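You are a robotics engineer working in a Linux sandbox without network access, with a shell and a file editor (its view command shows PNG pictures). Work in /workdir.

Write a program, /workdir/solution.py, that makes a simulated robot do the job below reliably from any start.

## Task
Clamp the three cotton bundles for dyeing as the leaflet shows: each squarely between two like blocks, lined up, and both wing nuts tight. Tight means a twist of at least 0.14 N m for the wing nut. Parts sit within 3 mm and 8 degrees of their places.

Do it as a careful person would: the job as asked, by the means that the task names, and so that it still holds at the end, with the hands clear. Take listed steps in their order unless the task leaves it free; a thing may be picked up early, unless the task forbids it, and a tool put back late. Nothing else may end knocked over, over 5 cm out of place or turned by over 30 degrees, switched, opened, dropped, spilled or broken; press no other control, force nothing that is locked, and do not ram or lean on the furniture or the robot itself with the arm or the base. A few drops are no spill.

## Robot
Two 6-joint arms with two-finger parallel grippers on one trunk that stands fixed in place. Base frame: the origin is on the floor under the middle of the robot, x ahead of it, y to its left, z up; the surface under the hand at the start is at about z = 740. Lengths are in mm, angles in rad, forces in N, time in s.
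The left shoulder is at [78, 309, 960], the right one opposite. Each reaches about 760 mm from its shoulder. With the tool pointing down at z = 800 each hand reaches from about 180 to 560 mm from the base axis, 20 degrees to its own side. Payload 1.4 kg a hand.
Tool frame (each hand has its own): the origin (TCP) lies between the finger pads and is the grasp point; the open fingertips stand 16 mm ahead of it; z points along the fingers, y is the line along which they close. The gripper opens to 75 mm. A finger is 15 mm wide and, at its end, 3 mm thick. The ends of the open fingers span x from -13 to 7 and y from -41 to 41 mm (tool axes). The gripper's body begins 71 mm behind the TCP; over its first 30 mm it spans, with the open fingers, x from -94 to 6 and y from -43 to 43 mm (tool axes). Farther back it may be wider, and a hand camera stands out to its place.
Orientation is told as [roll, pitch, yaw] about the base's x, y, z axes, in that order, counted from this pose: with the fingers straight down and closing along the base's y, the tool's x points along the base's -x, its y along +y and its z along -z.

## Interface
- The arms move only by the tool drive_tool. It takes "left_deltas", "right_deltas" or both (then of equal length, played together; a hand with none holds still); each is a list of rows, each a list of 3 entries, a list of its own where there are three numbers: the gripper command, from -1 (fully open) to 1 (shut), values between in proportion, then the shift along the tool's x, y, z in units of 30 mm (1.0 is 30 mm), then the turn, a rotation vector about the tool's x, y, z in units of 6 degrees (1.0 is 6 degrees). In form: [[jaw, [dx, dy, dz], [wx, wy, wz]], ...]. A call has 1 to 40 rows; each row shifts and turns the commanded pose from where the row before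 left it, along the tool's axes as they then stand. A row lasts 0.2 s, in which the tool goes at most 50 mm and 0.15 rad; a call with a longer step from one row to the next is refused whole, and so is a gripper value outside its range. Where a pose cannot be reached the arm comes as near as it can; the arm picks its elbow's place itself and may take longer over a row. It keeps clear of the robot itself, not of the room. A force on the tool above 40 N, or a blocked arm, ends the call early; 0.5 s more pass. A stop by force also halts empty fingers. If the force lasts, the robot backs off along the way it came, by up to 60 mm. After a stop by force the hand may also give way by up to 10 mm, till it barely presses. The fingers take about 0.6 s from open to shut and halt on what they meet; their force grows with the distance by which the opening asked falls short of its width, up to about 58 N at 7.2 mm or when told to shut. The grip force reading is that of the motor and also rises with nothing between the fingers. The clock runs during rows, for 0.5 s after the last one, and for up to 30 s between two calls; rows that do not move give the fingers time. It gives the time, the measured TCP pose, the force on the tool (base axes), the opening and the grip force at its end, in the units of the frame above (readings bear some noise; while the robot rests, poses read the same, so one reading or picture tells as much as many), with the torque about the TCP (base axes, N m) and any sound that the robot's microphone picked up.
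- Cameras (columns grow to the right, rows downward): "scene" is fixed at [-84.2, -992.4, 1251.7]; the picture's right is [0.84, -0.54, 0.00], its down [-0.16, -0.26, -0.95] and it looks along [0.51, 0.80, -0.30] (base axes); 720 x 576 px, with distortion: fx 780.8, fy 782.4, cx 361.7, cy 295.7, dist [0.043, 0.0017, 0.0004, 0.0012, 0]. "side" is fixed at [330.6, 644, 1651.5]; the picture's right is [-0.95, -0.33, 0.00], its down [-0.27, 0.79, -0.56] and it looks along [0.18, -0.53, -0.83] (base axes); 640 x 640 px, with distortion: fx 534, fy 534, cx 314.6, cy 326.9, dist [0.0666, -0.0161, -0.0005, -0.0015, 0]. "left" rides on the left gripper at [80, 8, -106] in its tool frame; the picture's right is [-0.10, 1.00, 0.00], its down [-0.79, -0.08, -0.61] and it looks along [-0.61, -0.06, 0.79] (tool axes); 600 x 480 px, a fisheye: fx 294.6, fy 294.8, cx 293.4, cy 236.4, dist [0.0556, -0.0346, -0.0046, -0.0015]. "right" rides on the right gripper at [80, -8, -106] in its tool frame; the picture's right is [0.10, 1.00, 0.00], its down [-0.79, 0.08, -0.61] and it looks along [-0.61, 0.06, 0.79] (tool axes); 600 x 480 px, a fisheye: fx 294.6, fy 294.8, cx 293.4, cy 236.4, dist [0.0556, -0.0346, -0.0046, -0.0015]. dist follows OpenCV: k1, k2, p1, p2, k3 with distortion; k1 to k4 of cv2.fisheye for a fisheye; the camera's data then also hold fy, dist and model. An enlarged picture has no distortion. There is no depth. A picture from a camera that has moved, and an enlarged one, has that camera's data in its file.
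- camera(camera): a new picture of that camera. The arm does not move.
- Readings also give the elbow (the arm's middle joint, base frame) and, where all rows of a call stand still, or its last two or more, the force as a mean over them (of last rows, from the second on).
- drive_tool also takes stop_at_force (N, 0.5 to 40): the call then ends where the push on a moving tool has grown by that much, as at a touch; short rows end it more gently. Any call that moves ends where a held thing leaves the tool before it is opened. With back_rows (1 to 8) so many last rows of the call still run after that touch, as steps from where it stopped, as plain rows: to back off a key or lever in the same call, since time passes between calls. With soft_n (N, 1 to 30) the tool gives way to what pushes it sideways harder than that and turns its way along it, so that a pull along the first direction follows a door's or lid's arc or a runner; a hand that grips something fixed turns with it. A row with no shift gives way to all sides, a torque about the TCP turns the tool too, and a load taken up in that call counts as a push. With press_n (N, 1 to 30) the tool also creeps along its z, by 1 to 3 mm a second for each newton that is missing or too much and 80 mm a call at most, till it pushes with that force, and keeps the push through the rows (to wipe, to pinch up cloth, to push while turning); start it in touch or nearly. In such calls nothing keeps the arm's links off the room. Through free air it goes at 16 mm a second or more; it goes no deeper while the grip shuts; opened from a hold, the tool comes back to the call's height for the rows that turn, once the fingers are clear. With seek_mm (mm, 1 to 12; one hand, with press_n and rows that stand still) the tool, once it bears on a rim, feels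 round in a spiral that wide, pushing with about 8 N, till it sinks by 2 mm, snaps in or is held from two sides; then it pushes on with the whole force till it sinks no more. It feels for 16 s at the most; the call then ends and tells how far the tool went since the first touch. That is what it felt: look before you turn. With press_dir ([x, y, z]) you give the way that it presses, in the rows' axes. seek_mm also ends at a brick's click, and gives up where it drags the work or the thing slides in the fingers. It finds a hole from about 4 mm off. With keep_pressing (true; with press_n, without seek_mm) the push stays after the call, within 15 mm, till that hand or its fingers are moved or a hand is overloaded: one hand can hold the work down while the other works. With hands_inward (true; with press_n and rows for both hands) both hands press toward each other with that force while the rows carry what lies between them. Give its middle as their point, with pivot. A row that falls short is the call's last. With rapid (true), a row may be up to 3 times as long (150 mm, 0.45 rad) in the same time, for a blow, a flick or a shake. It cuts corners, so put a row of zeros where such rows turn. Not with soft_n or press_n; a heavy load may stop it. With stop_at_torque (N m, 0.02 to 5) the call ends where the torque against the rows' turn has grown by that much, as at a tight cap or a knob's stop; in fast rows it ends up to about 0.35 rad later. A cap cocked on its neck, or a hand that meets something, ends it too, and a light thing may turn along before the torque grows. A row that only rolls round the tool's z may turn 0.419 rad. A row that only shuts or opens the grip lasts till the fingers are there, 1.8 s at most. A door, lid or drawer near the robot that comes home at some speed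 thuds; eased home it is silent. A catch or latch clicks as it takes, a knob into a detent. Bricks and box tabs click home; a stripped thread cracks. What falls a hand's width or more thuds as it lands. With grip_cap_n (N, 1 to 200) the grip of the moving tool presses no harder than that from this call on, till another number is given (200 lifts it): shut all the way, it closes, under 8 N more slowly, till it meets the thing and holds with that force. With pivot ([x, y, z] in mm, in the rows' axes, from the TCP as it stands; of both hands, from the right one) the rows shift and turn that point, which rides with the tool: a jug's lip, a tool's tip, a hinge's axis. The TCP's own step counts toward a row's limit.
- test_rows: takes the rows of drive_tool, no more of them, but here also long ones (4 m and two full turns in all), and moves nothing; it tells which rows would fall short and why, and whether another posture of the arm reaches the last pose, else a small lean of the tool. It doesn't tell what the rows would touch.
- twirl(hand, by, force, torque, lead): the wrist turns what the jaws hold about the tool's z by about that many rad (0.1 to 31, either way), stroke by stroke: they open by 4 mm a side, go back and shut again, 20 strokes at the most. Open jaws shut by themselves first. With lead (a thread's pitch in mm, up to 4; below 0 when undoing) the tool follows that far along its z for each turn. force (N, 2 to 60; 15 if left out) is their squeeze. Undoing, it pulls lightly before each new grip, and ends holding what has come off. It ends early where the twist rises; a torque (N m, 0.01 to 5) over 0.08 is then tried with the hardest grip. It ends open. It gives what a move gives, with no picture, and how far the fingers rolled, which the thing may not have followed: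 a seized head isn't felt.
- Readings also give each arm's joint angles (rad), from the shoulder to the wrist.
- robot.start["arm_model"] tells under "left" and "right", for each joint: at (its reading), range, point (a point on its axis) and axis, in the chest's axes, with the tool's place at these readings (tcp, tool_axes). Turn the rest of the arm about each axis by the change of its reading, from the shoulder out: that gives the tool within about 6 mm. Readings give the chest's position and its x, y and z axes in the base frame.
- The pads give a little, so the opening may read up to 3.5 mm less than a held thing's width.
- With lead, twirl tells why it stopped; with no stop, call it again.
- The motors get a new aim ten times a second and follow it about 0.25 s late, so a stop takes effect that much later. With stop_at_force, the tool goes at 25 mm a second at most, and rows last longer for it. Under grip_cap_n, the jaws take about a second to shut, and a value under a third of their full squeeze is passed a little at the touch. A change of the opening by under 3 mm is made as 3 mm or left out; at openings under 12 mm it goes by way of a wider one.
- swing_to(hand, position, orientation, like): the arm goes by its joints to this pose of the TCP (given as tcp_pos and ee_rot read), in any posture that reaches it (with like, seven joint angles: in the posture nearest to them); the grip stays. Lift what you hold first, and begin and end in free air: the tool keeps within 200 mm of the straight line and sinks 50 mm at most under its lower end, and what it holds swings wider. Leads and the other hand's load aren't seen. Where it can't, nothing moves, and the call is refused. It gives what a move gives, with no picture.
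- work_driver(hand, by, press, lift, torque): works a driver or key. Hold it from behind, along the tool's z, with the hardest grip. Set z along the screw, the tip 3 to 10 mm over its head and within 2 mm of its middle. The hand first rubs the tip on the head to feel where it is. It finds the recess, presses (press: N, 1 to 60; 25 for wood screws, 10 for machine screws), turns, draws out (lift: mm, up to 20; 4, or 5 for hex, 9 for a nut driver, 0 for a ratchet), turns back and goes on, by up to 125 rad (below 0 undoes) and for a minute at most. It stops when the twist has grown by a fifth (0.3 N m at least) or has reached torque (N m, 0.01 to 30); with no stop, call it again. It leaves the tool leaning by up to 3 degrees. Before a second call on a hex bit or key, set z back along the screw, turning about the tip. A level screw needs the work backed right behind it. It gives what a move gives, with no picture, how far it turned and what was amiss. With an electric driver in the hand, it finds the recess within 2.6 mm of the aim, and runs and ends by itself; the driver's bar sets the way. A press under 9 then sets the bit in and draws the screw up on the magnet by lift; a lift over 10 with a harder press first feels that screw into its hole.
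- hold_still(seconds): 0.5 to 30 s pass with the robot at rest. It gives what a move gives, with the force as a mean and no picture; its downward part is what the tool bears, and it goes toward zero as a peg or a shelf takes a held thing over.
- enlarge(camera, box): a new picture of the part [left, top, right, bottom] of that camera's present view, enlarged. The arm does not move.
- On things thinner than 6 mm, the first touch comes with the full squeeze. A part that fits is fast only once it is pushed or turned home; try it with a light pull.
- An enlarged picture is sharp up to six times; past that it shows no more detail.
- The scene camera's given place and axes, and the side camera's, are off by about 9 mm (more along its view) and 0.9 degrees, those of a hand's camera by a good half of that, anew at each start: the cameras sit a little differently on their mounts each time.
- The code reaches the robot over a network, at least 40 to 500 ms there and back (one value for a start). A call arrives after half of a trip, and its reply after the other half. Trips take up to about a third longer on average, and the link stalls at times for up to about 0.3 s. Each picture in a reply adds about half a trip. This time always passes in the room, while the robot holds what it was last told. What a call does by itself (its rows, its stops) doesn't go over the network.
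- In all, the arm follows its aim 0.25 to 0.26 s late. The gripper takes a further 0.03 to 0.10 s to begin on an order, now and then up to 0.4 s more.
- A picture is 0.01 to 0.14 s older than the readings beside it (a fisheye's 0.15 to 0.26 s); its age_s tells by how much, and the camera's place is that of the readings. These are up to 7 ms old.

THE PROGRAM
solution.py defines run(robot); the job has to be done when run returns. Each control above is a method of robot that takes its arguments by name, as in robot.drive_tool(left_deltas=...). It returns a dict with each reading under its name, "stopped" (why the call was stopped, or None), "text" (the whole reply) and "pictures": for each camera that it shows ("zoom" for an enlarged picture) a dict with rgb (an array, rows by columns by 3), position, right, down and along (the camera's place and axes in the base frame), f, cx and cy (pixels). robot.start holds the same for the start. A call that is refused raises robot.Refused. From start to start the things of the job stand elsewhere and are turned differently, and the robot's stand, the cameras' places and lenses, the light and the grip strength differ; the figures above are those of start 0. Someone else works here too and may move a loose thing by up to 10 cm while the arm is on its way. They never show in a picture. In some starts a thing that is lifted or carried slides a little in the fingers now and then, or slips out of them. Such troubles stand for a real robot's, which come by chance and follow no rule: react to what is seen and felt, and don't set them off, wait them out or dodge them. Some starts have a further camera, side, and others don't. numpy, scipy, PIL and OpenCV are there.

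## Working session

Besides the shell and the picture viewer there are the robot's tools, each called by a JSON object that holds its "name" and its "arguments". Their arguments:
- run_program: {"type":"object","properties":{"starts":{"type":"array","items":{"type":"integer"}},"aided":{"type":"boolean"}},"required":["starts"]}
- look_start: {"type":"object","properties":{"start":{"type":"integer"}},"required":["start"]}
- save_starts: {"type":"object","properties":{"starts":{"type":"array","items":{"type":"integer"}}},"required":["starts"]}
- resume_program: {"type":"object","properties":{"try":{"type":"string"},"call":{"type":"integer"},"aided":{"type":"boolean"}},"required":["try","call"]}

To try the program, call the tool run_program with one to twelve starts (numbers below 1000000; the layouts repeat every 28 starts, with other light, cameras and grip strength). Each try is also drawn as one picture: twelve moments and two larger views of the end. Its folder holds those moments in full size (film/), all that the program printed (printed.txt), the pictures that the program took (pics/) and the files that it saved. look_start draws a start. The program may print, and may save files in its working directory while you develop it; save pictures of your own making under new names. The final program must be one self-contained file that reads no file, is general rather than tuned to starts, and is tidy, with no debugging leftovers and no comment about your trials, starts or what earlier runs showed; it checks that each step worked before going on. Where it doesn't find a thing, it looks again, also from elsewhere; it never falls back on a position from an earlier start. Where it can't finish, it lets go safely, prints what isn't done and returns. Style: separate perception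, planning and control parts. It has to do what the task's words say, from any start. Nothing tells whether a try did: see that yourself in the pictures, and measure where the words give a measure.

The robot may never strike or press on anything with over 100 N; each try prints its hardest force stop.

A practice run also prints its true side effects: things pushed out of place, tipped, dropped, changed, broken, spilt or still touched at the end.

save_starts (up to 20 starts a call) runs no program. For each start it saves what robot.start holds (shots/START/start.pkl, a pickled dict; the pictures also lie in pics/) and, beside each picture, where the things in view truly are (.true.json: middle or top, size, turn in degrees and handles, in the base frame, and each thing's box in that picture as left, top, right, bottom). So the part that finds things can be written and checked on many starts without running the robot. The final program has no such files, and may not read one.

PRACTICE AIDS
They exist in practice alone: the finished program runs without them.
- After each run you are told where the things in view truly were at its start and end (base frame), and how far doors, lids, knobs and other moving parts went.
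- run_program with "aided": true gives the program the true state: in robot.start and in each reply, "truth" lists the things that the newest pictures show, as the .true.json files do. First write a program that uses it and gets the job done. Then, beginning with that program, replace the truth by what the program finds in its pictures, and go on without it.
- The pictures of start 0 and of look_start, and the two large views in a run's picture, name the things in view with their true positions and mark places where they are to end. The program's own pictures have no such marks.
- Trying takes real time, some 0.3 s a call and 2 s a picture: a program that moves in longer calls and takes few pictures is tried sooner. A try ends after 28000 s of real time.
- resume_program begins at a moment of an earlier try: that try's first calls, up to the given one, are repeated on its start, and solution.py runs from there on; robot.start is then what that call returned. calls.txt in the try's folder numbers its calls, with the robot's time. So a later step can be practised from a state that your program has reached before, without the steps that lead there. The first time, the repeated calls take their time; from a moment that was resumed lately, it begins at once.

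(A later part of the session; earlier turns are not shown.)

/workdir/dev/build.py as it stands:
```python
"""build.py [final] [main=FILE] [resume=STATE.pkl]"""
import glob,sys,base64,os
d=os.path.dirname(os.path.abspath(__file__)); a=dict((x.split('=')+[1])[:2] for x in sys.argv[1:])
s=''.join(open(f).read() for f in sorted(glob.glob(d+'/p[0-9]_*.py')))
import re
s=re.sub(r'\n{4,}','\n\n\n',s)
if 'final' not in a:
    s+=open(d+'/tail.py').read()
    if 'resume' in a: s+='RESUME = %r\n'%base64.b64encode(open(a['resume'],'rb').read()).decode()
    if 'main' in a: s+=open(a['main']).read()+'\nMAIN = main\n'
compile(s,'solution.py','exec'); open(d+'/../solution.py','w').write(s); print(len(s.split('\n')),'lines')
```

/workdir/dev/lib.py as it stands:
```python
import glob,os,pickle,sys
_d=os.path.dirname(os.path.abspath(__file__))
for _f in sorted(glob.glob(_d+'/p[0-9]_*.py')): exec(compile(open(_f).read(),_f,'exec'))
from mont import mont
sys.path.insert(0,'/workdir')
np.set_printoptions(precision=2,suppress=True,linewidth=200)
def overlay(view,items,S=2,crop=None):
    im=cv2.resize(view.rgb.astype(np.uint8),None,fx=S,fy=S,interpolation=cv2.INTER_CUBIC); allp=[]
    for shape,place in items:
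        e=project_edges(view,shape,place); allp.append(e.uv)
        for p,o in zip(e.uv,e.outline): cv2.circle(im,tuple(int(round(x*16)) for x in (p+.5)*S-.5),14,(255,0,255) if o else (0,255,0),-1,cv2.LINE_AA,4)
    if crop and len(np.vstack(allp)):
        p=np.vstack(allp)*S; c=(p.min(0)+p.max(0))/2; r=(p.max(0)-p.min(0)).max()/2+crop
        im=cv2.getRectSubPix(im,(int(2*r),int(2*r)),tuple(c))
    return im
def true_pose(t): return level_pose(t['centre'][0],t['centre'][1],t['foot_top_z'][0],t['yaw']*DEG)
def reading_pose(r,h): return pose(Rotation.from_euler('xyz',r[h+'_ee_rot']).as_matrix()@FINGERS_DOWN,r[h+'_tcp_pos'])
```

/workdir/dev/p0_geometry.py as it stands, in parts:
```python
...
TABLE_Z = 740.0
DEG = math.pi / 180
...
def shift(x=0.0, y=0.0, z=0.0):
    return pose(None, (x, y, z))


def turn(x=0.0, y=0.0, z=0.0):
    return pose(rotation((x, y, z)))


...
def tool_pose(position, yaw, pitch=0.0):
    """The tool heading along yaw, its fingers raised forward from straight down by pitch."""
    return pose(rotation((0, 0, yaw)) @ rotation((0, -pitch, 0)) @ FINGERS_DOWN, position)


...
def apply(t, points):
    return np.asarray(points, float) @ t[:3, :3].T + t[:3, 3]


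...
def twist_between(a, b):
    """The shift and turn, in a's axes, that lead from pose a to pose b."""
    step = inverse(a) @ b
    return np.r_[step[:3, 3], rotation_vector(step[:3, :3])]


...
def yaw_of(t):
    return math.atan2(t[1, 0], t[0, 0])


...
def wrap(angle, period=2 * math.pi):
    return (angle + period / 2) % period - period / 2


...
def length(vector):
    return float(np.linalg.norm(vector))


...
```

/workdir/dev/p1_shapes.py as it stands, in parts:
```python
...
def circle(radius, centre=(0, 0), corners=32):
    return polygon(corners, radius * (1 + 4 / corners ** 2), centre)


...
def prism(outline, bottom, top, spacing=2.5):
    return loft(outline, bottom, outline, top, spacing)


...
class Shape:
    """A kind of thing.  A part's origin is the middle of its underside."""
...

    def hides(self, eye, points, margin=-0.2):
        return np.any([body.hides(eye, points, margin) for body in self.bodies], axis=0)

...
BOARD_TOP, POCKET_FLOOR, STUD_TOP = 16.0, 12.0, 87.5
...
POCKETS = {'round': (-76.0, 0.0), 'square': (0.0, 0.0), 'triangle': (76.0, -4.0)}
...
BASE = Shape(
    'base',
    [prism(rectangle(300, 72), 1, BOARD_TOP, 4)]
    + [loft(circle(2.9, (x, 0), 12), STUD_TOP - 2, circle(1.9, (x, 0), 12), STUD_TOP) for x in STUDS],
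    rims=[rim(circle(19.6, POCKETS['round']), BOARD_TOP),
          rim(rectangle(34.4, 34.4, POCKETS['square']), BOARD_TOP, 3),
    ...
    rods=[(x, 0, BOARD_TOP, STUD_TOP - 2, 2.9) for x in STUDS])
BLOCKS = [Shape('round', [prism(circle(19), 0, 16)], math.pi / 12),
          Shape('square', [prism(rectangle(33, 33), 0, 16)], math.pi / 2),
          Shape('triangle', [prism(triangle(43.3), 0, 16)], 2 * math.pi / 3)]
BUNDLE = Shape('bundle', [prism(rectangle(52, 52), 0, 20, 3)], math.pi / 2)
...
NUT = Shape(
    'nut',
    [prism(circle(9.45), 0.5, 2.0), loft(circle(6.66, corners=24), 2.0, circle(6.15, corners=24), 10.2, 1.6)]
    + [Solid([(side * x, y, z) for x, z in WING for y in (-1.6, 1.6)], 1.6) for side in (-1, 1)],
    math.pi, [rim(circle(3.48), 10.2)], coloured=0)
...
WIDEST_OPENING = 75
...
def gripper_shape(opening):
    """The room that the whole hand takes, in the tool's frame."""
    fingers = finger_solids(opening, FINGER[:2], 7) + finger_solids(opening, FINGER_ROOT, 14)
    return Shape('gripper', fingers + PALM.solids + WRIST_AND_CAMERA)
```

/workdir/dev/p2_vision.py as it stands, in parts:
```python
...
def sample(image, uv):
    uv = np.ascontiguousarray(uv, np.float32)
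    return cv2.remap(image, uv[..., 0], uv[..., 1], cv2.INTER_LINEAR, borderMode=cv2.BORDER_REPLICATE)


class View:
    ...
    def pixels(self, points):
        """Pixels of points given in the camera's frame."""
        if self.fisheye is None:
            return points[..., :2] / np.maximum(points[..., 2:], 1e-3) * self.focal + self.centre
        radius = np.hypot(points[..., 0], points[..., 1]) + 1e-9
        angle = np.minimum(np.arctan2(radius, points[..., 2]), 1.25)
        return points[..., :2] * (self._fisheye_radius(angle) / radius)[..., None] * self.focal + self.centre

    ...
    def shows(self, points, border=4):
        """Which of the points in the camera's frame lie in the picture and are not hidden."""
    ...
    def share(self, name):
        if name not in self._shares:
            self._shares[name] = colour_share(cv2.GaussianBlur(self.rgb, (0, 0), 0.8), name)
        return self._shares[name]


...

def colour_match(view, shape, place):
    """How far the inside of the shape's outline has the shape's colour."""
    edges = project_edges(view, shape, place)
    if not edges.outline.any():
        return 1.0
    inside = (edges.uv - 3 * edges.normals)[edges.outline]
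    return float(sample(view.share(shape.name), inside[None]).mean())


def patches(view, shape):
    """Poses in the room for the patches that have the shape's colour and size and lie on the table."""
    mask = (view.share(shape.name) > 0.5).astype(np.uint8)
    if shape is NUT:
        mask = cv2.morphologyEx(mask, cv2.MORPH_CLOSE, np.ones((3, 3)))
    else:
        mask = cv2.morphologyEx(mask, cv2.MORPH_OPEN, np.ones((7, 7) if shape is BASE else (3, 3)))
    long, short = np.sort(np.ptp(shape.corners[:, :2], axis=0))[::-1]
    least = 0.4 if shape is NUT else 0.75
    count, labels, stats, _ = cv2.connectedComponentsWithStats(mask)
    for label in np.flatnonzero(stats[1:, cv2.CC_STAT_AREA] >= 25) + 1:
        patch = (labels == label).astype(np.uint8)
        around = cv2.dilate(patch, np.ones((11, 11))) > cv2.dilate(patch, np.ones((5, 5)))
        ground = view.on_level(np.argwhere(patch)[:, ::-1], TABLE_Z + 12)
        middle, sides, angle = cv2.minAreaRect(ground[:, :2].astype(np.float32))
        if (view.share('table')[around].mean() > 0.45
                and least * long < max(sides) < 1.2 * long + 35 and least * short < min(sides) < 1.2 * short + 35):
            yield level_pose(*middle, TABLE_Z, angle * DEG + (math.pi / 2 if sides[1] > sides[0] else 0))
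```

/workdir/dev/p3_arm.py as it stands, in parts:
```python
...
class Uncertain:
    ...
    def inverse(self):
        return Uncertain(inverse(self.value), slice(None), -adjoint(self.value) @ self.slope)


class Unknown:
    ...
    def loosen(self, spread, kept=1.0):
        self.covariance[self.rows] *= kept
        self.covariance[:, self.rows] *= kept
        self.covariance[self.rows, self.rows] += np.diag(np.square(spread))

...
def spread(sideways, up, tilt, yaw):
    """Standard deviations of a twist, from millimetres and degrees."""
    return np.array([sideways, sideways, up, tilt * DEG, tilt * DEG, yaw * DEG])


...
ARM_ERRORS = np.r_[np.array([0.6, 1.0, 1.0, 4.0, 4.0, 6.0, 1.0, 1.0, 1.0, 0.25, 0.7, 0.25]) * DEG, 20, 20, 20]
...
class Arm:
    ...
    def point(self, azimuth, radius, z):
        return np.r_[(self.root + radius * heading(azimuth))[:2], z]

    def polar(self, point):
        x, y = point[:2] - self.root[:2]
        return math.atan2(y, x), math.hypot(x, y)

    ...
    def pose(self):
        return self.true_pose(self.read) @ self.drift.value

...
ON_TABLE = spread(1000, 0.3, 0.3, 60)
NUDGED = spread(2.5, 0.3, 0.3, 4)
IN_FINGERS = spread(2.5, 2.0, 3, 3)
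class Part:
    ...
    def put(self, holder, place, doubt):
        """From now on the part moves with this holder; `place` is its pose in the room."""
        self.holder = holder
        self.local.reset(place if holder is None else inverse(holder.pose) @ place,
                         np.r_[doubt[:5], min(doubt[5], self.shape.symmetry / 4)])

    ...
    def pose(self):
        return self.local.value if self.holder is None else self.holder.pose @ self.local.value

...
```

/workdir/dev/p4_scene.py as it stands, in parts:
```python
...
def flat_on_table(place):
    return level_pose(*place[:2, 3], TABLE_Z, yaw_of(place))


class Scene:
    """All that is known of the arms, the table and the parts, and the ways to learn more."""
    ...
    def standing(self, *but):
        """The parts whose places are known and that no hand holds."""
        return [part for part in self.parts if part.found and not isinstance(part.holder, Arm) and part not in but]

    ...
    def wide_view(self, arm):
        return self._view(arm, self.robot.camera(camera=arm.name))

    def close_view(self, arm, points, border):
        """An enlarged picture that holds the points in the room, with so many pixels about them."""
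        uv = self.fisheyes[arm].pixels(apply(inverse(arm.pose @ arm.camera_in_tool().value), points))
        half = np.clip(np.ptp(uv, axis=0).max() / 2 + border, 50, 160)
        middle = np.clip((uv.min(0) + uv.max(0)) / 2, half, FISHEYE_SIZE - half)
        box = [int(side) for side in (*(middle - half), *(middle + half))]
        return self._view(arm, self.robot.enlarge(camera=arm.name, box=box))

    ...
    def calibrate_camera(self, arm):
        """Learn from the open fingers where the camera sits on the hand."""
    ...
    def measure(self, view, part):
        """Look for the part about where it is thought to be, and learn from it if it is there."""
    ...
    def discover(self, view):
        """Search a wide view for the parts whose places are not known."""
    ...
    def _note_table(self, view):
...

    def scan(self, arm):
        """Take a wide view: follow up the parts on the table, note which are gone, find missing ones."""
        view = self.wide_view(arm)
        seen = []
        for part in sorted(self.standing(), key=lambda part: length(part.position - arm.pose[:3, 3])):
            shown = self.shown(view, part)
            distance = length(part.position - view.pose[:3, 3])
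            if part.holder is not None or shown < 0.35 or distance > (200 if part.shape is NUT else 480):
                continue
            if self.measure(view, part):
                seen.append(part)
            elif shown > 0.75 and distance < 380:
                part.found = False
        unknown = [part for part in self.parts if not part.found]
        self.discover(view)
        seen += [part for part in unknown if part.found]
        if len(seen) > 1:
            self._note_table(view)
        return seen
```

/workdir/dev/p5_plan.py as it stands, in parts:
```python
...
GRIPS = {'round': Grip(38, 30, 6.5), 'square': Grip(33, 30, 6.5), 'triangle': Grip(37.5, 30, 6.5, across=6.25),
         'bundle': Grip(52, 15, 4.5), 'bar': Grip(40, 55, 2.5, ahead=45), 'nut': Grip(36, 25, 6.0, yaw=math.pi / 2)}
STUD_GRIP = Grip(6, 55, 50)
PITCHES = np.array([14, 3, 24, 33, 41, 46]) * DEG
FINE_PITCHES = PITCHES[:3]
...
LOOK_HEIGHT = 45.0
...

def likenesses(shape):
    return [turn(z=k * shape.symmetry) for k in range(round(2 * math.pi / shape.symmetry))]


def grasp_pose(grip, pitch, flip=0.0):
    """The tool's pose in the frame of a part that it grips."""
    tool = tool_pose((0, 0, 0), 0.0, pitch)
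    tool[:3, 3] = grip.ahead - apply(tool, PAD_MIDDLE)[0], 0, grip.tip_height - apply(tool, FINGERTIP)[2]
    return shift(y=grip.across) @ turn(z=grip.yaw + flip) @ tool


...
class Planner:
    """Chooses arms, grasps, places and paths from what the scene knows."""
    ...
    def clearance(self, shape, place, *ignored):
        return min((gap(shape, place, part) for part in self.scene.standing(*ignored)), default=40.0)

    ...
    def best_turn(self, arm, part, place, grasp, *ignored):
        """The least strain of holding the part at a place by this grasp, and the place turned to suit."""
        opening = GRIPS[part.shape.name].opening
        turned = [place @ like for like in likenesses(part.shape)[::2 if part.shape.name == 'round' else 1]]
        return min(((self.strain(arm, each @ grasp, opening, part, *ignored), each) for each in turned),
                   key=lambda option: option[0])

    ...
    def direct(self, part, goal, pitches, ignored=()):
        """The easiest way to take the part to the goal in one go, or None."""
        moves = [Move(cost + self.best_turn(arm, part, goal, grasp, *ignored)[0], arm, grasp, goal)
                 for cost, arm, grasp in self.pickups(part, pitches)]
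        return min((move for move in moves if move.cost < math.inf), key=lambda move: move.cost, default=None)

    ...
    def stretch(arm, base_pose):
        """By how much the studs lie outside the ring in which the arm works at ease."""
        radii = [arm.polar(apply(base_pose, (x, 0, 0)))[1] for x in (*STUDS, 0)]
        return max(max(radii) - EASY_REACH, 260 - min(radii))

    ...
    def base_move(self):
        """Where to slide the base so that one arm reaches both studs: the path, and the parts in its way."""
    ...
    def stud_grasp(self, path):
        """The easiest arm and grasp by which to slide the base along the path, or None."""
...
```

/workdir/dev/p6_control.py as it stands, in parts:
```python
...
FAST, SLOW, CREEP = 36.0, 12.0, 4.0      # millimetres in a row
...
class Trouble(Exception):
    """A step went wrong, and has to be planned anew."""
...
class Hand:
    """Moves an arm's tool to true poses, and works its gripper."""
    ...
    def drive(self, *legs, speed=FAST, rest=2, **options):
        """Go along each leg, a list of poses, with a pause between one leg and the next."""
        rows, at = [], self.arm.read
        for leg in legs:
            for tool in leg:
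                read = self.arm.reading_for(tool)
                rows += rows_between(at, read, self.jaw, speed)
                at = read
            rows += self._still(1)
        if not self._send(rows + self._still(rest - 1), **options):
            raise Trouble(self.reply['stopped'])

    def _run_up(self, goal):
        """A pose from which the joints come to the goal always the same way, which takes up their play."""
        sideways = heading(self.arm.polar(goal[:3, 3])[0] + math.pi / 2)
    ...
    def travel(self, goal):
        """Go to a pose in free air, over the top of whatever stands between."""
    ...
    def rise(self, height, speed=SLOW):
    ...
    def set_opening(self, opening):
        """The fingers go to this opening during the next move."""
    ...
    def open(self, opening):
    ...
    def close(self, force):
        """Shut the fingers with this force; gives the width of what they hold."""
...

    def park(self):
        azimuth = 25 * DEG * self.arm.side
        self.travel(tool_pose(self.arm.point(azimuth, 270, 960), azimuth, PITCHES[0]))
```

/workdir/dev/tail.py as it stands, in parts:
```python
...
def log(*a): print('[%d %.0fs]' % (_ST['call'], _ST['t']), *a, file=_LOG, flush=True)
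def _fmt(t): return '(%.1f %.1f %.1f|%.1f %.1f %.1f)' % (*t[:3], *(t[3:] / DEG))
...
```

```bash
cd /workdir/dev; export OMP_NUM_THREADS=1 OPENBLAS_NUM_THREADS=1; python - <<'E'
s=open('p1_shapes.py').read()
s=s.replace("Shape('round', [prism(circle(19), 0, 16)], math.pi / 12)","Shape('round', [prism(circle(19), 0, 16)], DEG)")
s=s.replace("""    def hides(self, eye, points, margin=-0.2):
        return np.any""","""    def likenesses(self):
        \"\"\"Turns about z that leave the shape alike; a dozen for a round one.\"\"\"
        step = max(self.symmetry, math.pi / 6)
        return [turn(z=k * step) for k in range(round(2 * math.pi / step))]

    def turned_like(self, place, wanted):
        \"\"\"The shape at this place, under the pose that is turned most nearly like the wanted one.\"\"\"
        angle = yaw_of(inverse(place) @ wanted)
        return place @ turn(z=angle - wrap(angle, self.symmetry))

    def hides(self, eye, points, margin=-0.2):
        return np.any""")
open('p1_shapes.py','w').write(s)
s=open('p2_vision.py').read()
a=s.index("def colour_match"); b=s.index("def patches")
s=s[:a]+'''def colour_match(view, shape, place):
    """How far what the view shows of the shape's upper face has the shape's colour."""
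    points = shape.solids[0].points
    points = apply(place, points[points[:, 2] > points[:, 2].max() - 0.1] * (0.8, 0.8, 1))
    points = points[view.shows(points)]
    if not shape.coloured or not len(points):
        return 1.0
    return float(sample(view.share(shape.name), view.pixels(points)[None]).mean())


'''+s[b:]
open('p2_vision.py','w').write(s)
s=open('p5_plan.py').read()
a=s.index("def likenesses"); b=s.index("def grasp_pose")
s=s[:a]+s[b:]
s=s.replace("[place @ like for like in likenesses(part.shape)[::2 if part.shape.name == 'round' else 1]]","[place @ like for like in part.shape.likenesses()]")
open('p5_plan.py','w').write(s)
s=open('p4_scene.py').read()
a=s.index("    def scan(self")
s=s[:a]+'''    def measure_closely(self, arm, part, points=None):
        """Measure the part in an enlarged picture of it, or of these points in the room."""
        if points is None:
            points = apply(part.pose, part.shape.corners)
        return self.measure(self.close_view(arm, points, 14), part)

    def scan(self, arm):
        """Take a wide view: follow up the parts on the table, note which are gone, find missing ones.

        Gives the parts that were seen.
        """
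        view = self.wide_view(arm)
        seen = []
        for part in sorted(self.standing(), key=lambda part: length(part.position - arm.pose[:3, 3]) - part.shape.radius):
            shown = self.shown(view, part)
            distance = length(part.position - view.pose[:3, 3])
            if part.holder is not None or shown < 0.3 or distance > (260 if part.shape is NUT else 480):
                continue
            if self.measure(view, part):
                seen.append(part)
            elif shown > 0.75 and distance < 380 and part.shape is not NUT:
                part.found = False
        unknown = [part for part in self.parts if not part.found]
        self.discover(view)
        seen += [part for part in unknown if part.found]
        if len(seen) > 1:
            self._note_table(view)
        return seen
'''
open('p4_scene.py','w').write(s)
s=open('p6_control.py').read()
s=s.replace("""            raise Trouble(self.reply['stopped'])
""","""            raise Trouble(self.reply['stopped'])
        if length((self.arm.read - at)[:3, 3]) > 15:
            raise Trouble('the arm did not get there')
""")
open('p6_control.py','w').write(s)
E
cat > p7_job.py <<'E'


# ======================================================================================
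# The job
# ======================================================================================

# Poses for looking over the table: azimuth to the arm's own side, radius, height, pitch.
LOOKOUTS = [(-22, 340, 930, 15), (-22, 460, 910, 15), (15, 400, 930, 15), (-45, 400, 900, 15),
            (0, 270, 900, 8), (35, 330, 900, 15), (0, 500, 880, 22)]
TRIES = 6
JUST_SET = spread(1.5, 1.5, 2.5, 2.5)
JOGGED = spread(0.7, 0.1, 0.05, 0.3)


class Unfinished(Exception):
    """The job cannot be brought to its end."""


@dataclass
class Slot:
    """A place on the base, and the part that has been brought there."""
    label: str
    shape: Shape
    place: np.ndarray
    part: Part = None


def leaflet_slots():
    """The places in the order in which the leaflet fills them."""
    def blocks(label, z):
        return [Slot(f'{label} {shape.name} block', shape, shift(*POCKETS[shape.name], z)) for shape in BLOCKS]

    bundles = [Slot(f'bundle on the {name} block', BUNDLE, shift(x, 0, POCKET_FLOOR + 16))
               for name, (x, _) in POCKETS.items()]
    return blocks('lower', POCKET_FLOOR) + bundles + blocks('upper', POCKET_FLOOR + 36)


class Job:
    def __init__(self, robot):
        self.scene = Scene(robot)
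        self.base = self.scene.base
        self.planner = Planner(self.scene)
        self.hands = {arm: Hand(robot, self.planner, arm) for arm in self.scene.arms}
        self.slots = leaflet_slots()

    def hand_for(self, arm):
        """This arm's hand, once the other one is out of its way."""
        for other, hand in self.hands.items():
            if other is not arm and not hand.parked():
                hand.park()
        return self.hands[arm]

    # ---------------------------------------------------------------- looking

    def look_from(self, arm, azimuth, radius, z, pitch):
        hand = self.hand_for(arm)
        azimuth *= DEG * arm.side
        hand.set_opening(WIDEST_OPENING)
        hand.travel(tool_pose(arm.point(azimuth, radius, z), azimuth, pitch * DEG))
        self.scene.scan(arm)

    def search(self):
        """Look from one place after another until every part is found."""
        for lookout, arm in itertools.product(LOOKOUTS, self.scene.arms):
            if all(part.found for part in self.scene.parts):
                return
            self.look_from(arm, *lookout)

    def survey(self):
        for arm in self.scene.arms:
            self.scene.calibrate_camera(arm)
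            self.scene.scan(arm)
        for arm, lookout in itertools.product(self.scene.arms, LOOKOUTS[:3]):
            self.look_from(arm, *lookout)
        self.search()
        for arm in self.scene.arms:
            arm.errors.loosen(0.2 * ARM_ERRORS)

    def inspect(self, arm, part):
        """Measure a part that the hand stands over."""
        part.local.loosen(NUDGED if part.holder is None else JUST_SET)
        seen = part in self.scene.scan(arm)
        if part.found and (part.holder is not None or part.shape is NUT):
            seen = self.scene.measure_closely(arm, part)
        if not seen:
            part.put(None, part.pose, ON_TABLE)
            part.found = False
            raise Trouble(f'the {part.shape.name} is not where it was')

    def check_hold(self, arm, part):
        """Measure how the part sits in the fingers."""
        if not self.scene.measure_closely(arm, part):
            part.local.loosen(2 * IN_FINGERS)
            if not self.scene.measure(self.scene.wide_view(arm), part):
                raise Trouble(f'the {part.shape.name} is not seen in the hand')

    # ---------------------------------------------------------------- taking and setting down

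    def stand_over(self, hand, part, grasp):
        """Bring the tool by sight to above a pose that is given in the part's frame; gives that pose."""
        planned = part.pose
        tool = planned @ grasp
        for _ in range(3):
            hand.travel(shift(z=LOOK_HEIGHT) @ tool)
            self.inspect(hand.arm, part)
            aimed, tool = tool, part.shape.turned_like(part.pose, planned) @ grasp
            change = twist_between(aimed, tool)
            if length(change[:3]) > 30 or length(change[3:]) > 0.3:
                break
            if length(change[:3]) < 2.5:
                return tool
        raise Trouble(f'the {part.shape.name} has moved')

    def take(self, part, move):
        hand, grip = self.hand_for(move.arm), GRIPS[part.shape.name]
        hand.set_opening(grip.opening)
        tool = self.stand_over(hand, part, move.grasp)
        if self.planner.clearance(gripper_shape(grip.opening), tool, part) < 0.5:
            raise Trouble(f'no room to take the {part.shape.name}')
        hand.drive([tool], speed=SLOW)
        if abs(hand.close(grip.force) - grip.width + 1) > 5:
            raise Trouble(f'the fingers missed the {part.shape.name}')
        part.put(hand.arm, part.pose, spread(1.5, 0.5, 1.5, 2))
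        hand.rise(LOOK_HEIGHT)
        self.check_hold(hand.arm, part)

    def let_go(self, hand, part, holder):
        part.put(holder, part.pose, JUST_SET)
        hand.open(GRIPS[part.shape.name].width + 12)
        hand.rise(LOOK_HEIGHT)

    def set_down(self, part, goal):
        """Set a held part on the table."""
        hand = self.hands[part.holder]
        goal = self.planner.best_turn(hand.arm, part, goal, inverse(part.local.value))[1]
        hand.travel(shift(z=LOOK_HEIGHT) @ goal @ inverse(part.local.value))
        self.scene.scan(hand.arm)
        self.check_hold(hand.arm, part)
        hand.drive([goal @ inverse(part.local.value)], speed=SLOW)
        self.let_go(hand, part, None)
        part.put(None, flat_on_table(part.pose), NUDGED)

    def relay(self, part, receiver, kept_free=()):
        move = self.planner.relay(part, receiver, kept_free)
        if move is None:
            raise Trouble(f'no way to move the {part.shape.name}')
        self.take(part, move)
        self.set_down(part, move.goal)

    # ---------------------------------------------------------------- the base

    def slide_base(self, path):
        move = self.planner.stud_grasp(path)
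        if move is None:
            raise Trouble('no stud is within reach')
        hand = self.hand_for(move.arm)
        hand.set_opening(40)
        hand.drive([self.stand_over(hand, self.base, move.grasp)], speed=SLOW)
        if not 2 < hand.close(STUD_GRIP.force) < 9:
            raise Trouble('the fingers missed the stud')
        hand.drive([place @ move.grasp for place in path], speed=SLOW)
        self.base.put(None, path[-1], spread(8, 0.3, 0.3, 8))
        hand.open(40)
        hand.rise(LOOK_HEIGHT + 20)
        self.inspect(hand.arm, self.base)

    def position_base(self):
        for _ in range(12):
            if self.planner.stretch(self.planner.builder(), self.base.pose) <= 0:
                return
            path, in_way = self.planner.base_move()
            if path is None:
                return
            if in_way:
                arm = min(self.scene.arms, key=lambda arm: self.planner.stretch(arm, path[-1]))
                self.relay(in_way[0], arm, [(BASE, place) for place in path])
            else:
                self.slide_base(path)

    # ---------------------------------------------------------------- stacking

    def sight(self, arm, part):
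        """Measure both the held part and the base."""
        self.base.local.loosen(JOGGED)
        part.local.loosen(0.3 * IN_FINGERS)
        if self.base not in self.scene.scan(arm):
            raise Trouble('the base is not where it was')
        self.check_hold(arm, part)

    def line_up(self, hand, part, place, within):
        """Bring the held part by sight to a place in the base's frame."""
        for _ in range(4):
            hand.travel(self.base.pose @ place @ inverse(part.local.value))
            self.sight(hand.arm, part)
            miss = twist_between(self.base.pose @ place, part.pose)
            log('  line_up', _fmt(miss))
            if length(miss[:2]) < within and abs(miss[5]) * part.shape.radius < within:
                return

    def insert(self, part, slot):
        hand = self.hands[part.holder]
        goal = self.planner.best_turn(hand.arm, part, self.base.pose @ slot.place, inverse(part.local.value))[1]
        place = inverse(self.base.pose) @ goal
        self.line_up(hand, part, shift(z=35) @ place, 6)
        self.line_up(hand, part, shift(z=10) @ place, 0.5)
        hand.drive([self.base.pose @ shift(z=-0.5) @ place @ inverse(part.local.value)], speed=CREEP)
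        log('  down', _fmt(twist_between(self.base.pose @ place, part.pose)))
        self.let_go(hand, part, self.base)
        self.inspect(hand.arm, part)

    def sits(self, slot):
        miss = twist_between(slot.shape.turned_like(slot.place, slot.part.local.value), slot.part.local.value)
        log('  sits', slot.label, _fmt(miss))
        return length(miss[:2]) < 2.0 and abs(miss[2]) < 2.2 and length(miss[3:5]) < 3.5 * DEG and abs(miss[5]) < 4 * DEG

    def fill(self, slot):
        for _ in range(TRIES):
            used = [other.part for other in self.slots if other is not slot]
            parts = [slot.part] if slot.part else [part for part in self.scene.parts
                                                   if part.shape is slot.shape and part not in used]
            moves = [(self.planner.direct(part, self.base.pose @ slot.place, FINE_PITCHES), part) for part in parts]
            moves = [(move, part) for move, part in moves if move]
            if not moves:
                builder = self.planner.builder()
                self.relay(min(parts, key=lambda part: min(arm.polar(part.position)[1] for arm in self.scene.arms)), builder)
                continue
            move, slot.part = min(moves, key=lambda option: option[0].cost)
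            self.take(slot.part, move)
            self.insert(slot.part, slot)
            if self.sits(slot):
                return
        raise Unfinished(slot.label)

    def run(self):
        self.survey()
        self.position_base()
        for slot in self.slots:
            self.fill(slot)


def run(robot):
    Job(robot).run()
E
python - <<'E'
s=open('p6_control.py').read()
a=s.index("    def park(self)")
s=s[:a]+'''    def parked(self):
        azimuth, radius = self.arm.polar(self.arm.pose[:3, 3])
        return azimuth * self.arm.side > 0 and self.arm.pose[2, 3] > TABLE_Z + 150

    def park(self):
        azimuth = 25 * DEG * self.arm.side
        self.travel(tool_pose(self.arm.point(azimuth, 280, 940), azimuth, PITCHES[0]))
'''
open('p6_control.py','w').write(s)
E
python build.py
```

```text
1655 lines
```

{"name": "run_program", "arguments": {"starts": [0,13], "aided": true}}

```text
start 0: the program ran to its end; ended at 115 s after 53 calls; force stops 0; side effects: none; picture: runs/010_start0/film.png
truly, at the start (base frame, mm): dye clamp base middle [471.0, 164.0, 784.0], turned 112.0 degrees; round resist block middle [446.0, 381.0, 748.0], turned -107.0 degrees; round resist block middle [591.0, 423.0, 748.0], turned -81.0 degrees; folded cotton bundle middle [555.0, -46.0, 750.0], turned -11.0 degrees; square resist block middle [373.0, 444.0, 748.0], turned -38.0 degrees; square resist block middle [584.0, 513.0, 748.0], turned -95.0 degrees; folded cotton bundle middle [499.0, -128.0, 750.0], turned -88.0 degrees; triangle resist block middle [433.0, 502.0, 748.0], turned -84.0 degrees; triangle resist block middle [624.0, 249.0, 748.0], turned -71.0 degrees; folded cotton bundle middle [565.0, -320.0, 750.0], turned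 -94.0 degrees; clamp bar middle [661.0, -140.0, 746.0], turned 95.0 degrees; wing nut middle [393.0, -43.0, 750.0], turned 12.0 degrees; wing nut middle [355.0, -219.0, 750.0], turned -27.0 degrees
truly, at the end (base frame, mm): dye clamp base middle [432.0, 186.0, 784.0], turned 119.0 degrees; round resist block middle [470.0, 120.0, 760.0], turned -163.0 degrees; round resist block middle [591.0, 423.0, 748.0], turned -81.0 degrees; folded cotton bundle middle [555.0, -46.0, 750.0], turned -11.0 degrees; square resist block middle [373.0, 444.0, 748.0], turned -38.0 degrees; square resist block middle [576.0, 611.0, 748.0], turned -90.0 degrees; folded cotton bundle middle [499.0, -128.0, 750.0], turned -88.0 degrees; triangle resist block middle [433.0, 502.0, 748.0], turned -84.0 degrees; triangle resist block middle [624.0, 249.0, 748.0], turned -71.0 degrees; folded cotton bundle middle [565.0, -320.0, 750.0], turned -94.0 degrees; clamp bar middle [661.0, -140.0, 746.0], turned 95.0 degrees; wing nut middle [393.0, -43.0, 750.0], turned 12.0 degrees; wing nut middle [355.0, -219.0, 750.0], turned -27.0 degrees; centre medallion middle [455.0, -715.0, 744.0], turned -90.0 degrees
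e 1547, in run
    self.fill(slot)
    ~~~~~~~~~^^^^^^
  File "solution.py", line 1638, in g
    try: return f(self, *a, **k)
                ~^^^^^^^^^^^^^^^
  File "solution.py", line 1537, in fill
    self.take(slot.part, move)
    ~~~~~~~~~^^^^^^^^^^^^^^^^^
  File "solution.py", line 1638, in g
    try: return f(self, *a, **k)
                ~^^^^^^^^^^^^^^^
  File "solution.py", line 1426, in take
    tool = self.stand_over(hand, part, move.grasp)
  File "solution.py", line 1421, in stand_over
    raise Trouble(f'the {part.shape.name} has moved')
<run_path>.Trouble: the square has moved

calls 53 sim 114.9 cpu 37 missing []

start 13: the program ran to its end; ended at 90 s after 29 calls; force stops 0; side effects: none; picture: runs/010_start13/film.png
truly, at the start (base frame, mm): dye clamp base middle [375.0, 284.0, 784.0], turned -44.0 degrees; round resist block middle [272.0, 473.0, 748.0], turned -65.0 degrees; round resist block middle [503.0, 486.0, 748.0], turned -96.0 degrees; folded cotton bundle middle [485.0, 108.0, 750.0], turned -81.0 degrees; square resist block middle [252.0, 574.0, 748.0], turned -6.0 degrees; square resist block middle [459.0, 661.0, 748.0], turned 91.0 degrees; folded cotton bundle middle [519.0, -19.0, 750.0], turned -88.0 degrees; triangle resist block middle [266.0, 639.0, 748.0], turned -74.0 degrees; triangle resist block middle [418.0, 520.0, 748.0], turned -104.0 degrees; folded cotton bundle middle [342.0, -165.0, 750.0], turned -61.0 degrees; clamp bar middle [572.0, 227.0, 746.0], turned -92.0 degrees; wing nut middle [331.0, 40.0, 750.0], turned 57.0 degrees; wing nut middle [392.0, -4.0, 750.0], turned -91.0 degrees
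truly, at the end (base frame, mm): dye clamp base middle [398.0, 303.0, 784.0], turned -55.0 degrees; round resist block middle [272.0, 473.0, 748.0], turned -65.0 degrees; round resist block middle [565.0, 512.0, 748.0], turned -108.0 degrees; folded cotton bundle middle [485.0, 108.0, 750.0], turned -81.0 degrees; square resist block middle [252.0, 574.0, 748.0], turned -6.0 degrees; square resist block middle [459.0, 661.0, 748.0], turned 91.0 degrees; folded cotton bundle middle [519.0, -19.0, 750.0], turned -88.0 degrees; triangle resist block middle [266.0, 639.0, 748.0], turned -74.0 degrees; triangle resist block middle [418.0, 520.0, 748.0], turned -104.0 degrees; folded cotton bundle middle [342.0, -165.0, 750.0], turned -61.0 degrees; clamp bar middle [572.0, 227.0, 746.0], turned -92.0 degrees; wing nut middle [331.0, 40.0, 750.0], turned 57.0 degrees; wing nut middle [392.0, -4.0, 750.0], turned -91.0 degrees; centre medallion middle [355.0, -565.0, 744.0], turned -90.0 degrees; blue fabric petal middle [406.0, -666.0, 746.0], turned -79.0 degrees; pink fabric petal middle [511.0, -664.0, 746.0], turned -103.0 degrees
ne 1547, in run
    self.fill(slot)
    ~~~~~~~~~^^^^^^
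  File "solution.py", line 1638, in g
    try: return f(self, *a, **k)
                ~^^^^^^^^^^^^^^^
  File "solution.py", line 1537, in fill
    self.take(slot.part, move)
    ~~~~~~~~~^^^^^^^^^^^^^^^^^
  File "solution.py", line 1638, in g
    try: return f(self, *a, **k)
                ~^^^^^^^^^^^^^^^
  File "solution.py", line 1426, in take
    tool = self.stand_over(hand, part, move.grasp)
  File "solution.py", line 1421, in stand_over
    raise Trouble(f'the {part.shape.name} has moved')
<run_path>.Trouble: the round has moved

calls 29 sim 88.9 cpu 32 missing []
```

```bash
cd /workdir; awk '/position_base/{f=1} f' runs/010_start0/log.txt | grep -v '^ ' | grep -Ev 'measure.* d [2-5][0-9][0-9] .*err' | cut -c1-200 | head -70
```

```text
[20 52s] CHECKPOINT position_base 
[20 52s] > slide_base 
[21 58s] drive_tool left 13  [418.4, 283.3, 852.5] F [0.22, 0.07, 0.81] T [0.0, -0.01, -0.03] w 40.0 0.0 
[23 63s] drive_tool left 6  [416.6, 283.1, 805.1] F [-0.25, 0.46, 0.75] T [-0.01, 0.02, 0.0] w 40.0 0.2 
[24 65s] drive_tool left 6 {'grip_cap_n': 55} [417.1, 283.3, 804.3] F [-0.81, 0.45, 0.43] T [-0.12, 0.05, -0.02] w 5.0 58.0 
[25 68s] drive_tool left 11  [364.4, 301.4, 803.7] F [3.14, -1.8, 1.89] T [-0.06, 0.02, 0.04] w 5.0 58.0 
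[26 70s] drive_tool left 3  [361.1, 301.7, 803.8] F [1.08, -0.54, 0.81] T [-0.04, -0.02, 0.02] w 40.0 0.0 
[27 72s] drive_tool left 8  [358.5, 302.0, 867.8] F [0.54, 0.25, -0.92] T [-0.01, 0.01, 0.02] w 40.0 0.0 
[28 72s] CHECKPOINT fill lower round block
[28 72s] > take round0 left
[29 79s] drive_tool left 17  [439.7, 376.3, 807.6] F [-0.47, -0.04, 0.36] T [-0.01, -0.01, 0.02] w 59.8 0.1 
[30 79s]   measure #55 round 0 OK sup 0.89 shown 1.00 d 194 (-2.0 -0.7 -1.4|0.1 0.6 0.5) err [-6.3 -6.2 -0. ] -0.0
[30 79s]   measure #56 square 1 OK sup 0.81 shown 1.00 d 183 (-0.3 0.4 1.9|-1.0 -0.5 -0.7) err [-6.7 -6.9  0.3] 0.1
[31 82s] drive_tool left 7  [442.7, 375.2, 759.0] F [-0.62, -0.03, 0.55] T [-0.02, 0.05, 0.02] w 59.8 0.1 
[32 85s] drive_tool left 6 {'grip_cap_n': 30} [443.0, 375.0, 759.1] F [-0.2, 0.04, 0.64] T [-0.03, -0.02, -0.02] w 36.7 26.8 
[33 87s] drive_tool left 6  [441.7, 375.1, 802.1] F [0.07, 0.05, -1.42] T [-0.04, 0.0, -0.04] w 36.7 26.7 
[34 87s]   measure #60 round 0 OK sup 0.80 shown 0.65 d 159 (-3.5 -0.2 -2.4|0.4 -1.8 -0.0) onbase est (162.1 -106.9 41.4 yaw 52.9 tilt 1.4) true (162.0 -105.8 42.0 yaw 133.0 tilt 0.0) 0
[34 87s] > insert round0 lower round block
[35 92s] drive_tool left 17  [463.6, 124.0, 808.8] F [0.43, 0.22, 0.77] T [0.02, 0.03, 0.05] w 36.7 26.8 
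[36 92s]   measure #61 base 10 OK sup 0.88 shown 0.40 d 163 (-0.6 1.2 0.1|-0.1 -0.1 -0.0) err [-6.3 -5.4  0.3] 0.1
[37 92s]   measure #64 round 0 OK sup 0.74 shown 0.65 d 159 (-1.9 -0.9 -1.8|-0.4 -0.0 0.1) onbase est (-76.5 0.3 47.6 yaw 0.2 tilt 0.5) true (-74.7 1.4 49.0 yaw 81.0 tilt 0.0) 1
[37 92s]   line_up (-0.5 0.3 0.6|-0.5 -0.2 0.2)
[38 95s] drive_tool left 5  [464.0, 125.8, 783.7] F [-0.03, 0.19, 0.62] T [0.02, 0.03, 0.02] w 36.7 26.5 
[39 95s]   measure #65 base 10 OK sup 0.93 shown 0.39 d 140 (-0.2 0.3 0.4|0.4 -0.0 -0.1) err [-5.7 -4.6  0.3] 0.1
[40 95s]   measure #68 round 0 OK sup 0.75 shown 0.65 d 159 (-1.1 -0.6 -1.1|-0.3 -0.1 -0.0) onbase est (-75.3 -1.1 22.1 yaw -0.1 tilt 0.6) true (-73.4 -0.5 24.0 yaw 81.0 tilt 0.0) 1
[40 95s]   line_up (0.7 -1.1 0.1|-0.6 -0.2 -0.1)
[41 98s] drive_tool left 5  [464.0, 123.7, 783.9] F [-0.38, 0.39, 0.18] T [0.0, 0.01, 0.03] w 36.7 26.8 
[42 98s]   measure #69 base 10 OK sup 0.92 shown 0.40 d 140 (0.1 0.0 0.2|-0.0 0.0 -0.0) err [-6.  -4.5  0.5] 0.1
[43 98s]   measure #72 round 0 OK sup 0.83 shown 0.61 d 160 (-1.4 -0.7 -1.2|1.1 0.8 0.0) onbase est (-77.7 -0.2 21.4 yaw 0.0 tilt 1.1) true (-74.7 1.4 24.0 yaw 81.0 tilt 0.0) 1
[43 98s]   line_up (-1.7 -0.2 -0.6|0.9 0.6 0.0)
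[44 102s] drive_tool left 5  [462.7, 125.4, 784.2] F [-0.58, 0.68, -0.08] T [0.01, 0.01, 0.0] w 36.7 26.8 
[45 102s]   measure #73 base 10 OK sup 0.94 shown 0.40 d 141 (-0.2 -0.3 0.2|0.1 -0.0 0.0) err [-5.7 -4.6  0.5] 0.2
[46 102s]   measure #76 round 0 OK sup 0.82 shown 0.61 d 160 (-1.0 -0.4 -0.9|0.2 0.3 0.0) onbase est (-76.1 -0.1 21.5 yaw 0.1 tilt 0.6) true (-73.3 1.8 24.0 yaw 81.0 tilt 0.0) 1
[46 102s]   line_up (-0.1 -0.1 -0.5|0.5 0.3 0.1)
[47 105s] drive_tool left 5  [462.5, 124.4, 775.9] F [0.15, 0.38, 5.2] T [-0.04, 0.05, -0.02] w 36.7 27.3 
[47 105s]   down (-0.2 0.2 1.2|0.2 0.1 -0.3)
[48 106s] drive_tool left 3  [461.9, 124.5, 775.4] F [-0.07, 0.27, 1.34] T [-0.01, 0.04, -0.01] w 49.7 0.1 
[49 108s] drive_tool left 6  [462.2, 124.1, 816.8] F [0.22, 0.12, -0.58] T [-0.01, 0.0, -0.01] w 49.7 0.0 
[50 108s]   measure #77 base 10 OK sup 0.83 shown 0.46 d 170 (0.1 0.3 1.5|0.3 -0.1 0.1) err [-6.1 -4.6  0.6] 0.2
[51 108s]   measure #81 round 0 OK sup 0.85 shown 0.65 d 193 (-2.0 -1.9 -4.0|1.1 0.1 -0.7) onbase est (-77.2 -1.1 10.5 yaw -0.6 tilt 1.4) true (-76.1 -1.2 12.0 yaw 78.0 tilt 0.0) 0
[51 108s]   sits lower round block (-1.2 -1.1 -1.5|1.4 0.1 0.4)
[51 108s] CHECKPOINT fill lower square block
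[51 108s] > take square4 left
[52 115s] drive_tool left 22  [574.1, 507.6, 809.7] F [2.77, 1.51, 0.1] T [0.01, 0.01, 0.02] w 54.7 0.1 
[53 115s]   measure #82 square 4 FAIL sup 0.00 shown 1.00 d 185 (-1.3 0.0 -0.3|0.0 0.0 -0.2) 
[53 115s]   adopt #85 square 4 OK sup 0.84 shown 1.00 d 189 (2.5 0.6 0.6|0.2 -1.0 -0.3) err [ -7.6 -42.2   0. ] 0.0
[53 115s] TROUBLE in take the square has moved
[53 115s] TROUBLE in fill the square has moved
[53 115s] Traceback (most recent call last):
<run_path>.Trouble: the square has moved

[53 115s] left errors [ 0.3 -0.3  0.  -2.8 -0.4 -0.5  0.6  0.7  1.2 -0.  -0.1 -0. ] [-13.   -5.7   4.9]
[53 115s] right errors [ 0.4 -0.   0.   2.3 -0.4  1.   0.7  0.   0.4  0.   0.   0. ] [ 7.5 -1.6  3.6]
[53 115s] 0 round (464.4 113.7 750.9 yaw 118.7 tilt 1.4)
[53 115s] 1 square (367.3 437.3 740.3 yaw 142.2 tilt 0.5)
[53 115s] 2 triangle (420.8 494.5 740.0 yaw 36.0 tilt 0.3)
[53 115s] 3 round (582.4 415.8 739.6 yaw 174.7 tilt 0.2)
[53 115s] 4 square (568.4 568.8 740.0 yaw 0.0 tilt 0.1)
[53 115s] 5 triangle (609.8 241.7 739.6 yaw 169.9 tilt 0.5)
[53 115s] 6 bundle (494.4 -131.9 740.2 yaw 2.3 tilt 0.4)
[53 115s] 7 bundle (560.3 -322.9 740.1 yaw -4.3 tilt 0.3)
[53 115s] 8 bundle (549.1 -50.9 740.1 yaw 168.3 tilt 0.2)
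[53 115s] 9 bar (654.4 -143.8 739.8 yaw 94.6 tilt 0.7)
[53 115s] 10 base (425.7 180.6 740.8 yaw 119.3 tilt 0.3)
[53 115s] 11 nut (350.8 -222.4 740.0 yaw -26.8 tilt 0.2)
[53 115s] 12 nut (390.3 -51.4 739.9 yaw -166.3 tilt 0.2)
[53 115s] CHECKPOINT end
```

```bash
cd /workdir/dev; export OMP_NUM_THREADS=1 OPENBLAS_NUM_THREADS=1; python fitview.py 010_start0 60 76 81 73 85 55
```

```text
(no output)
```

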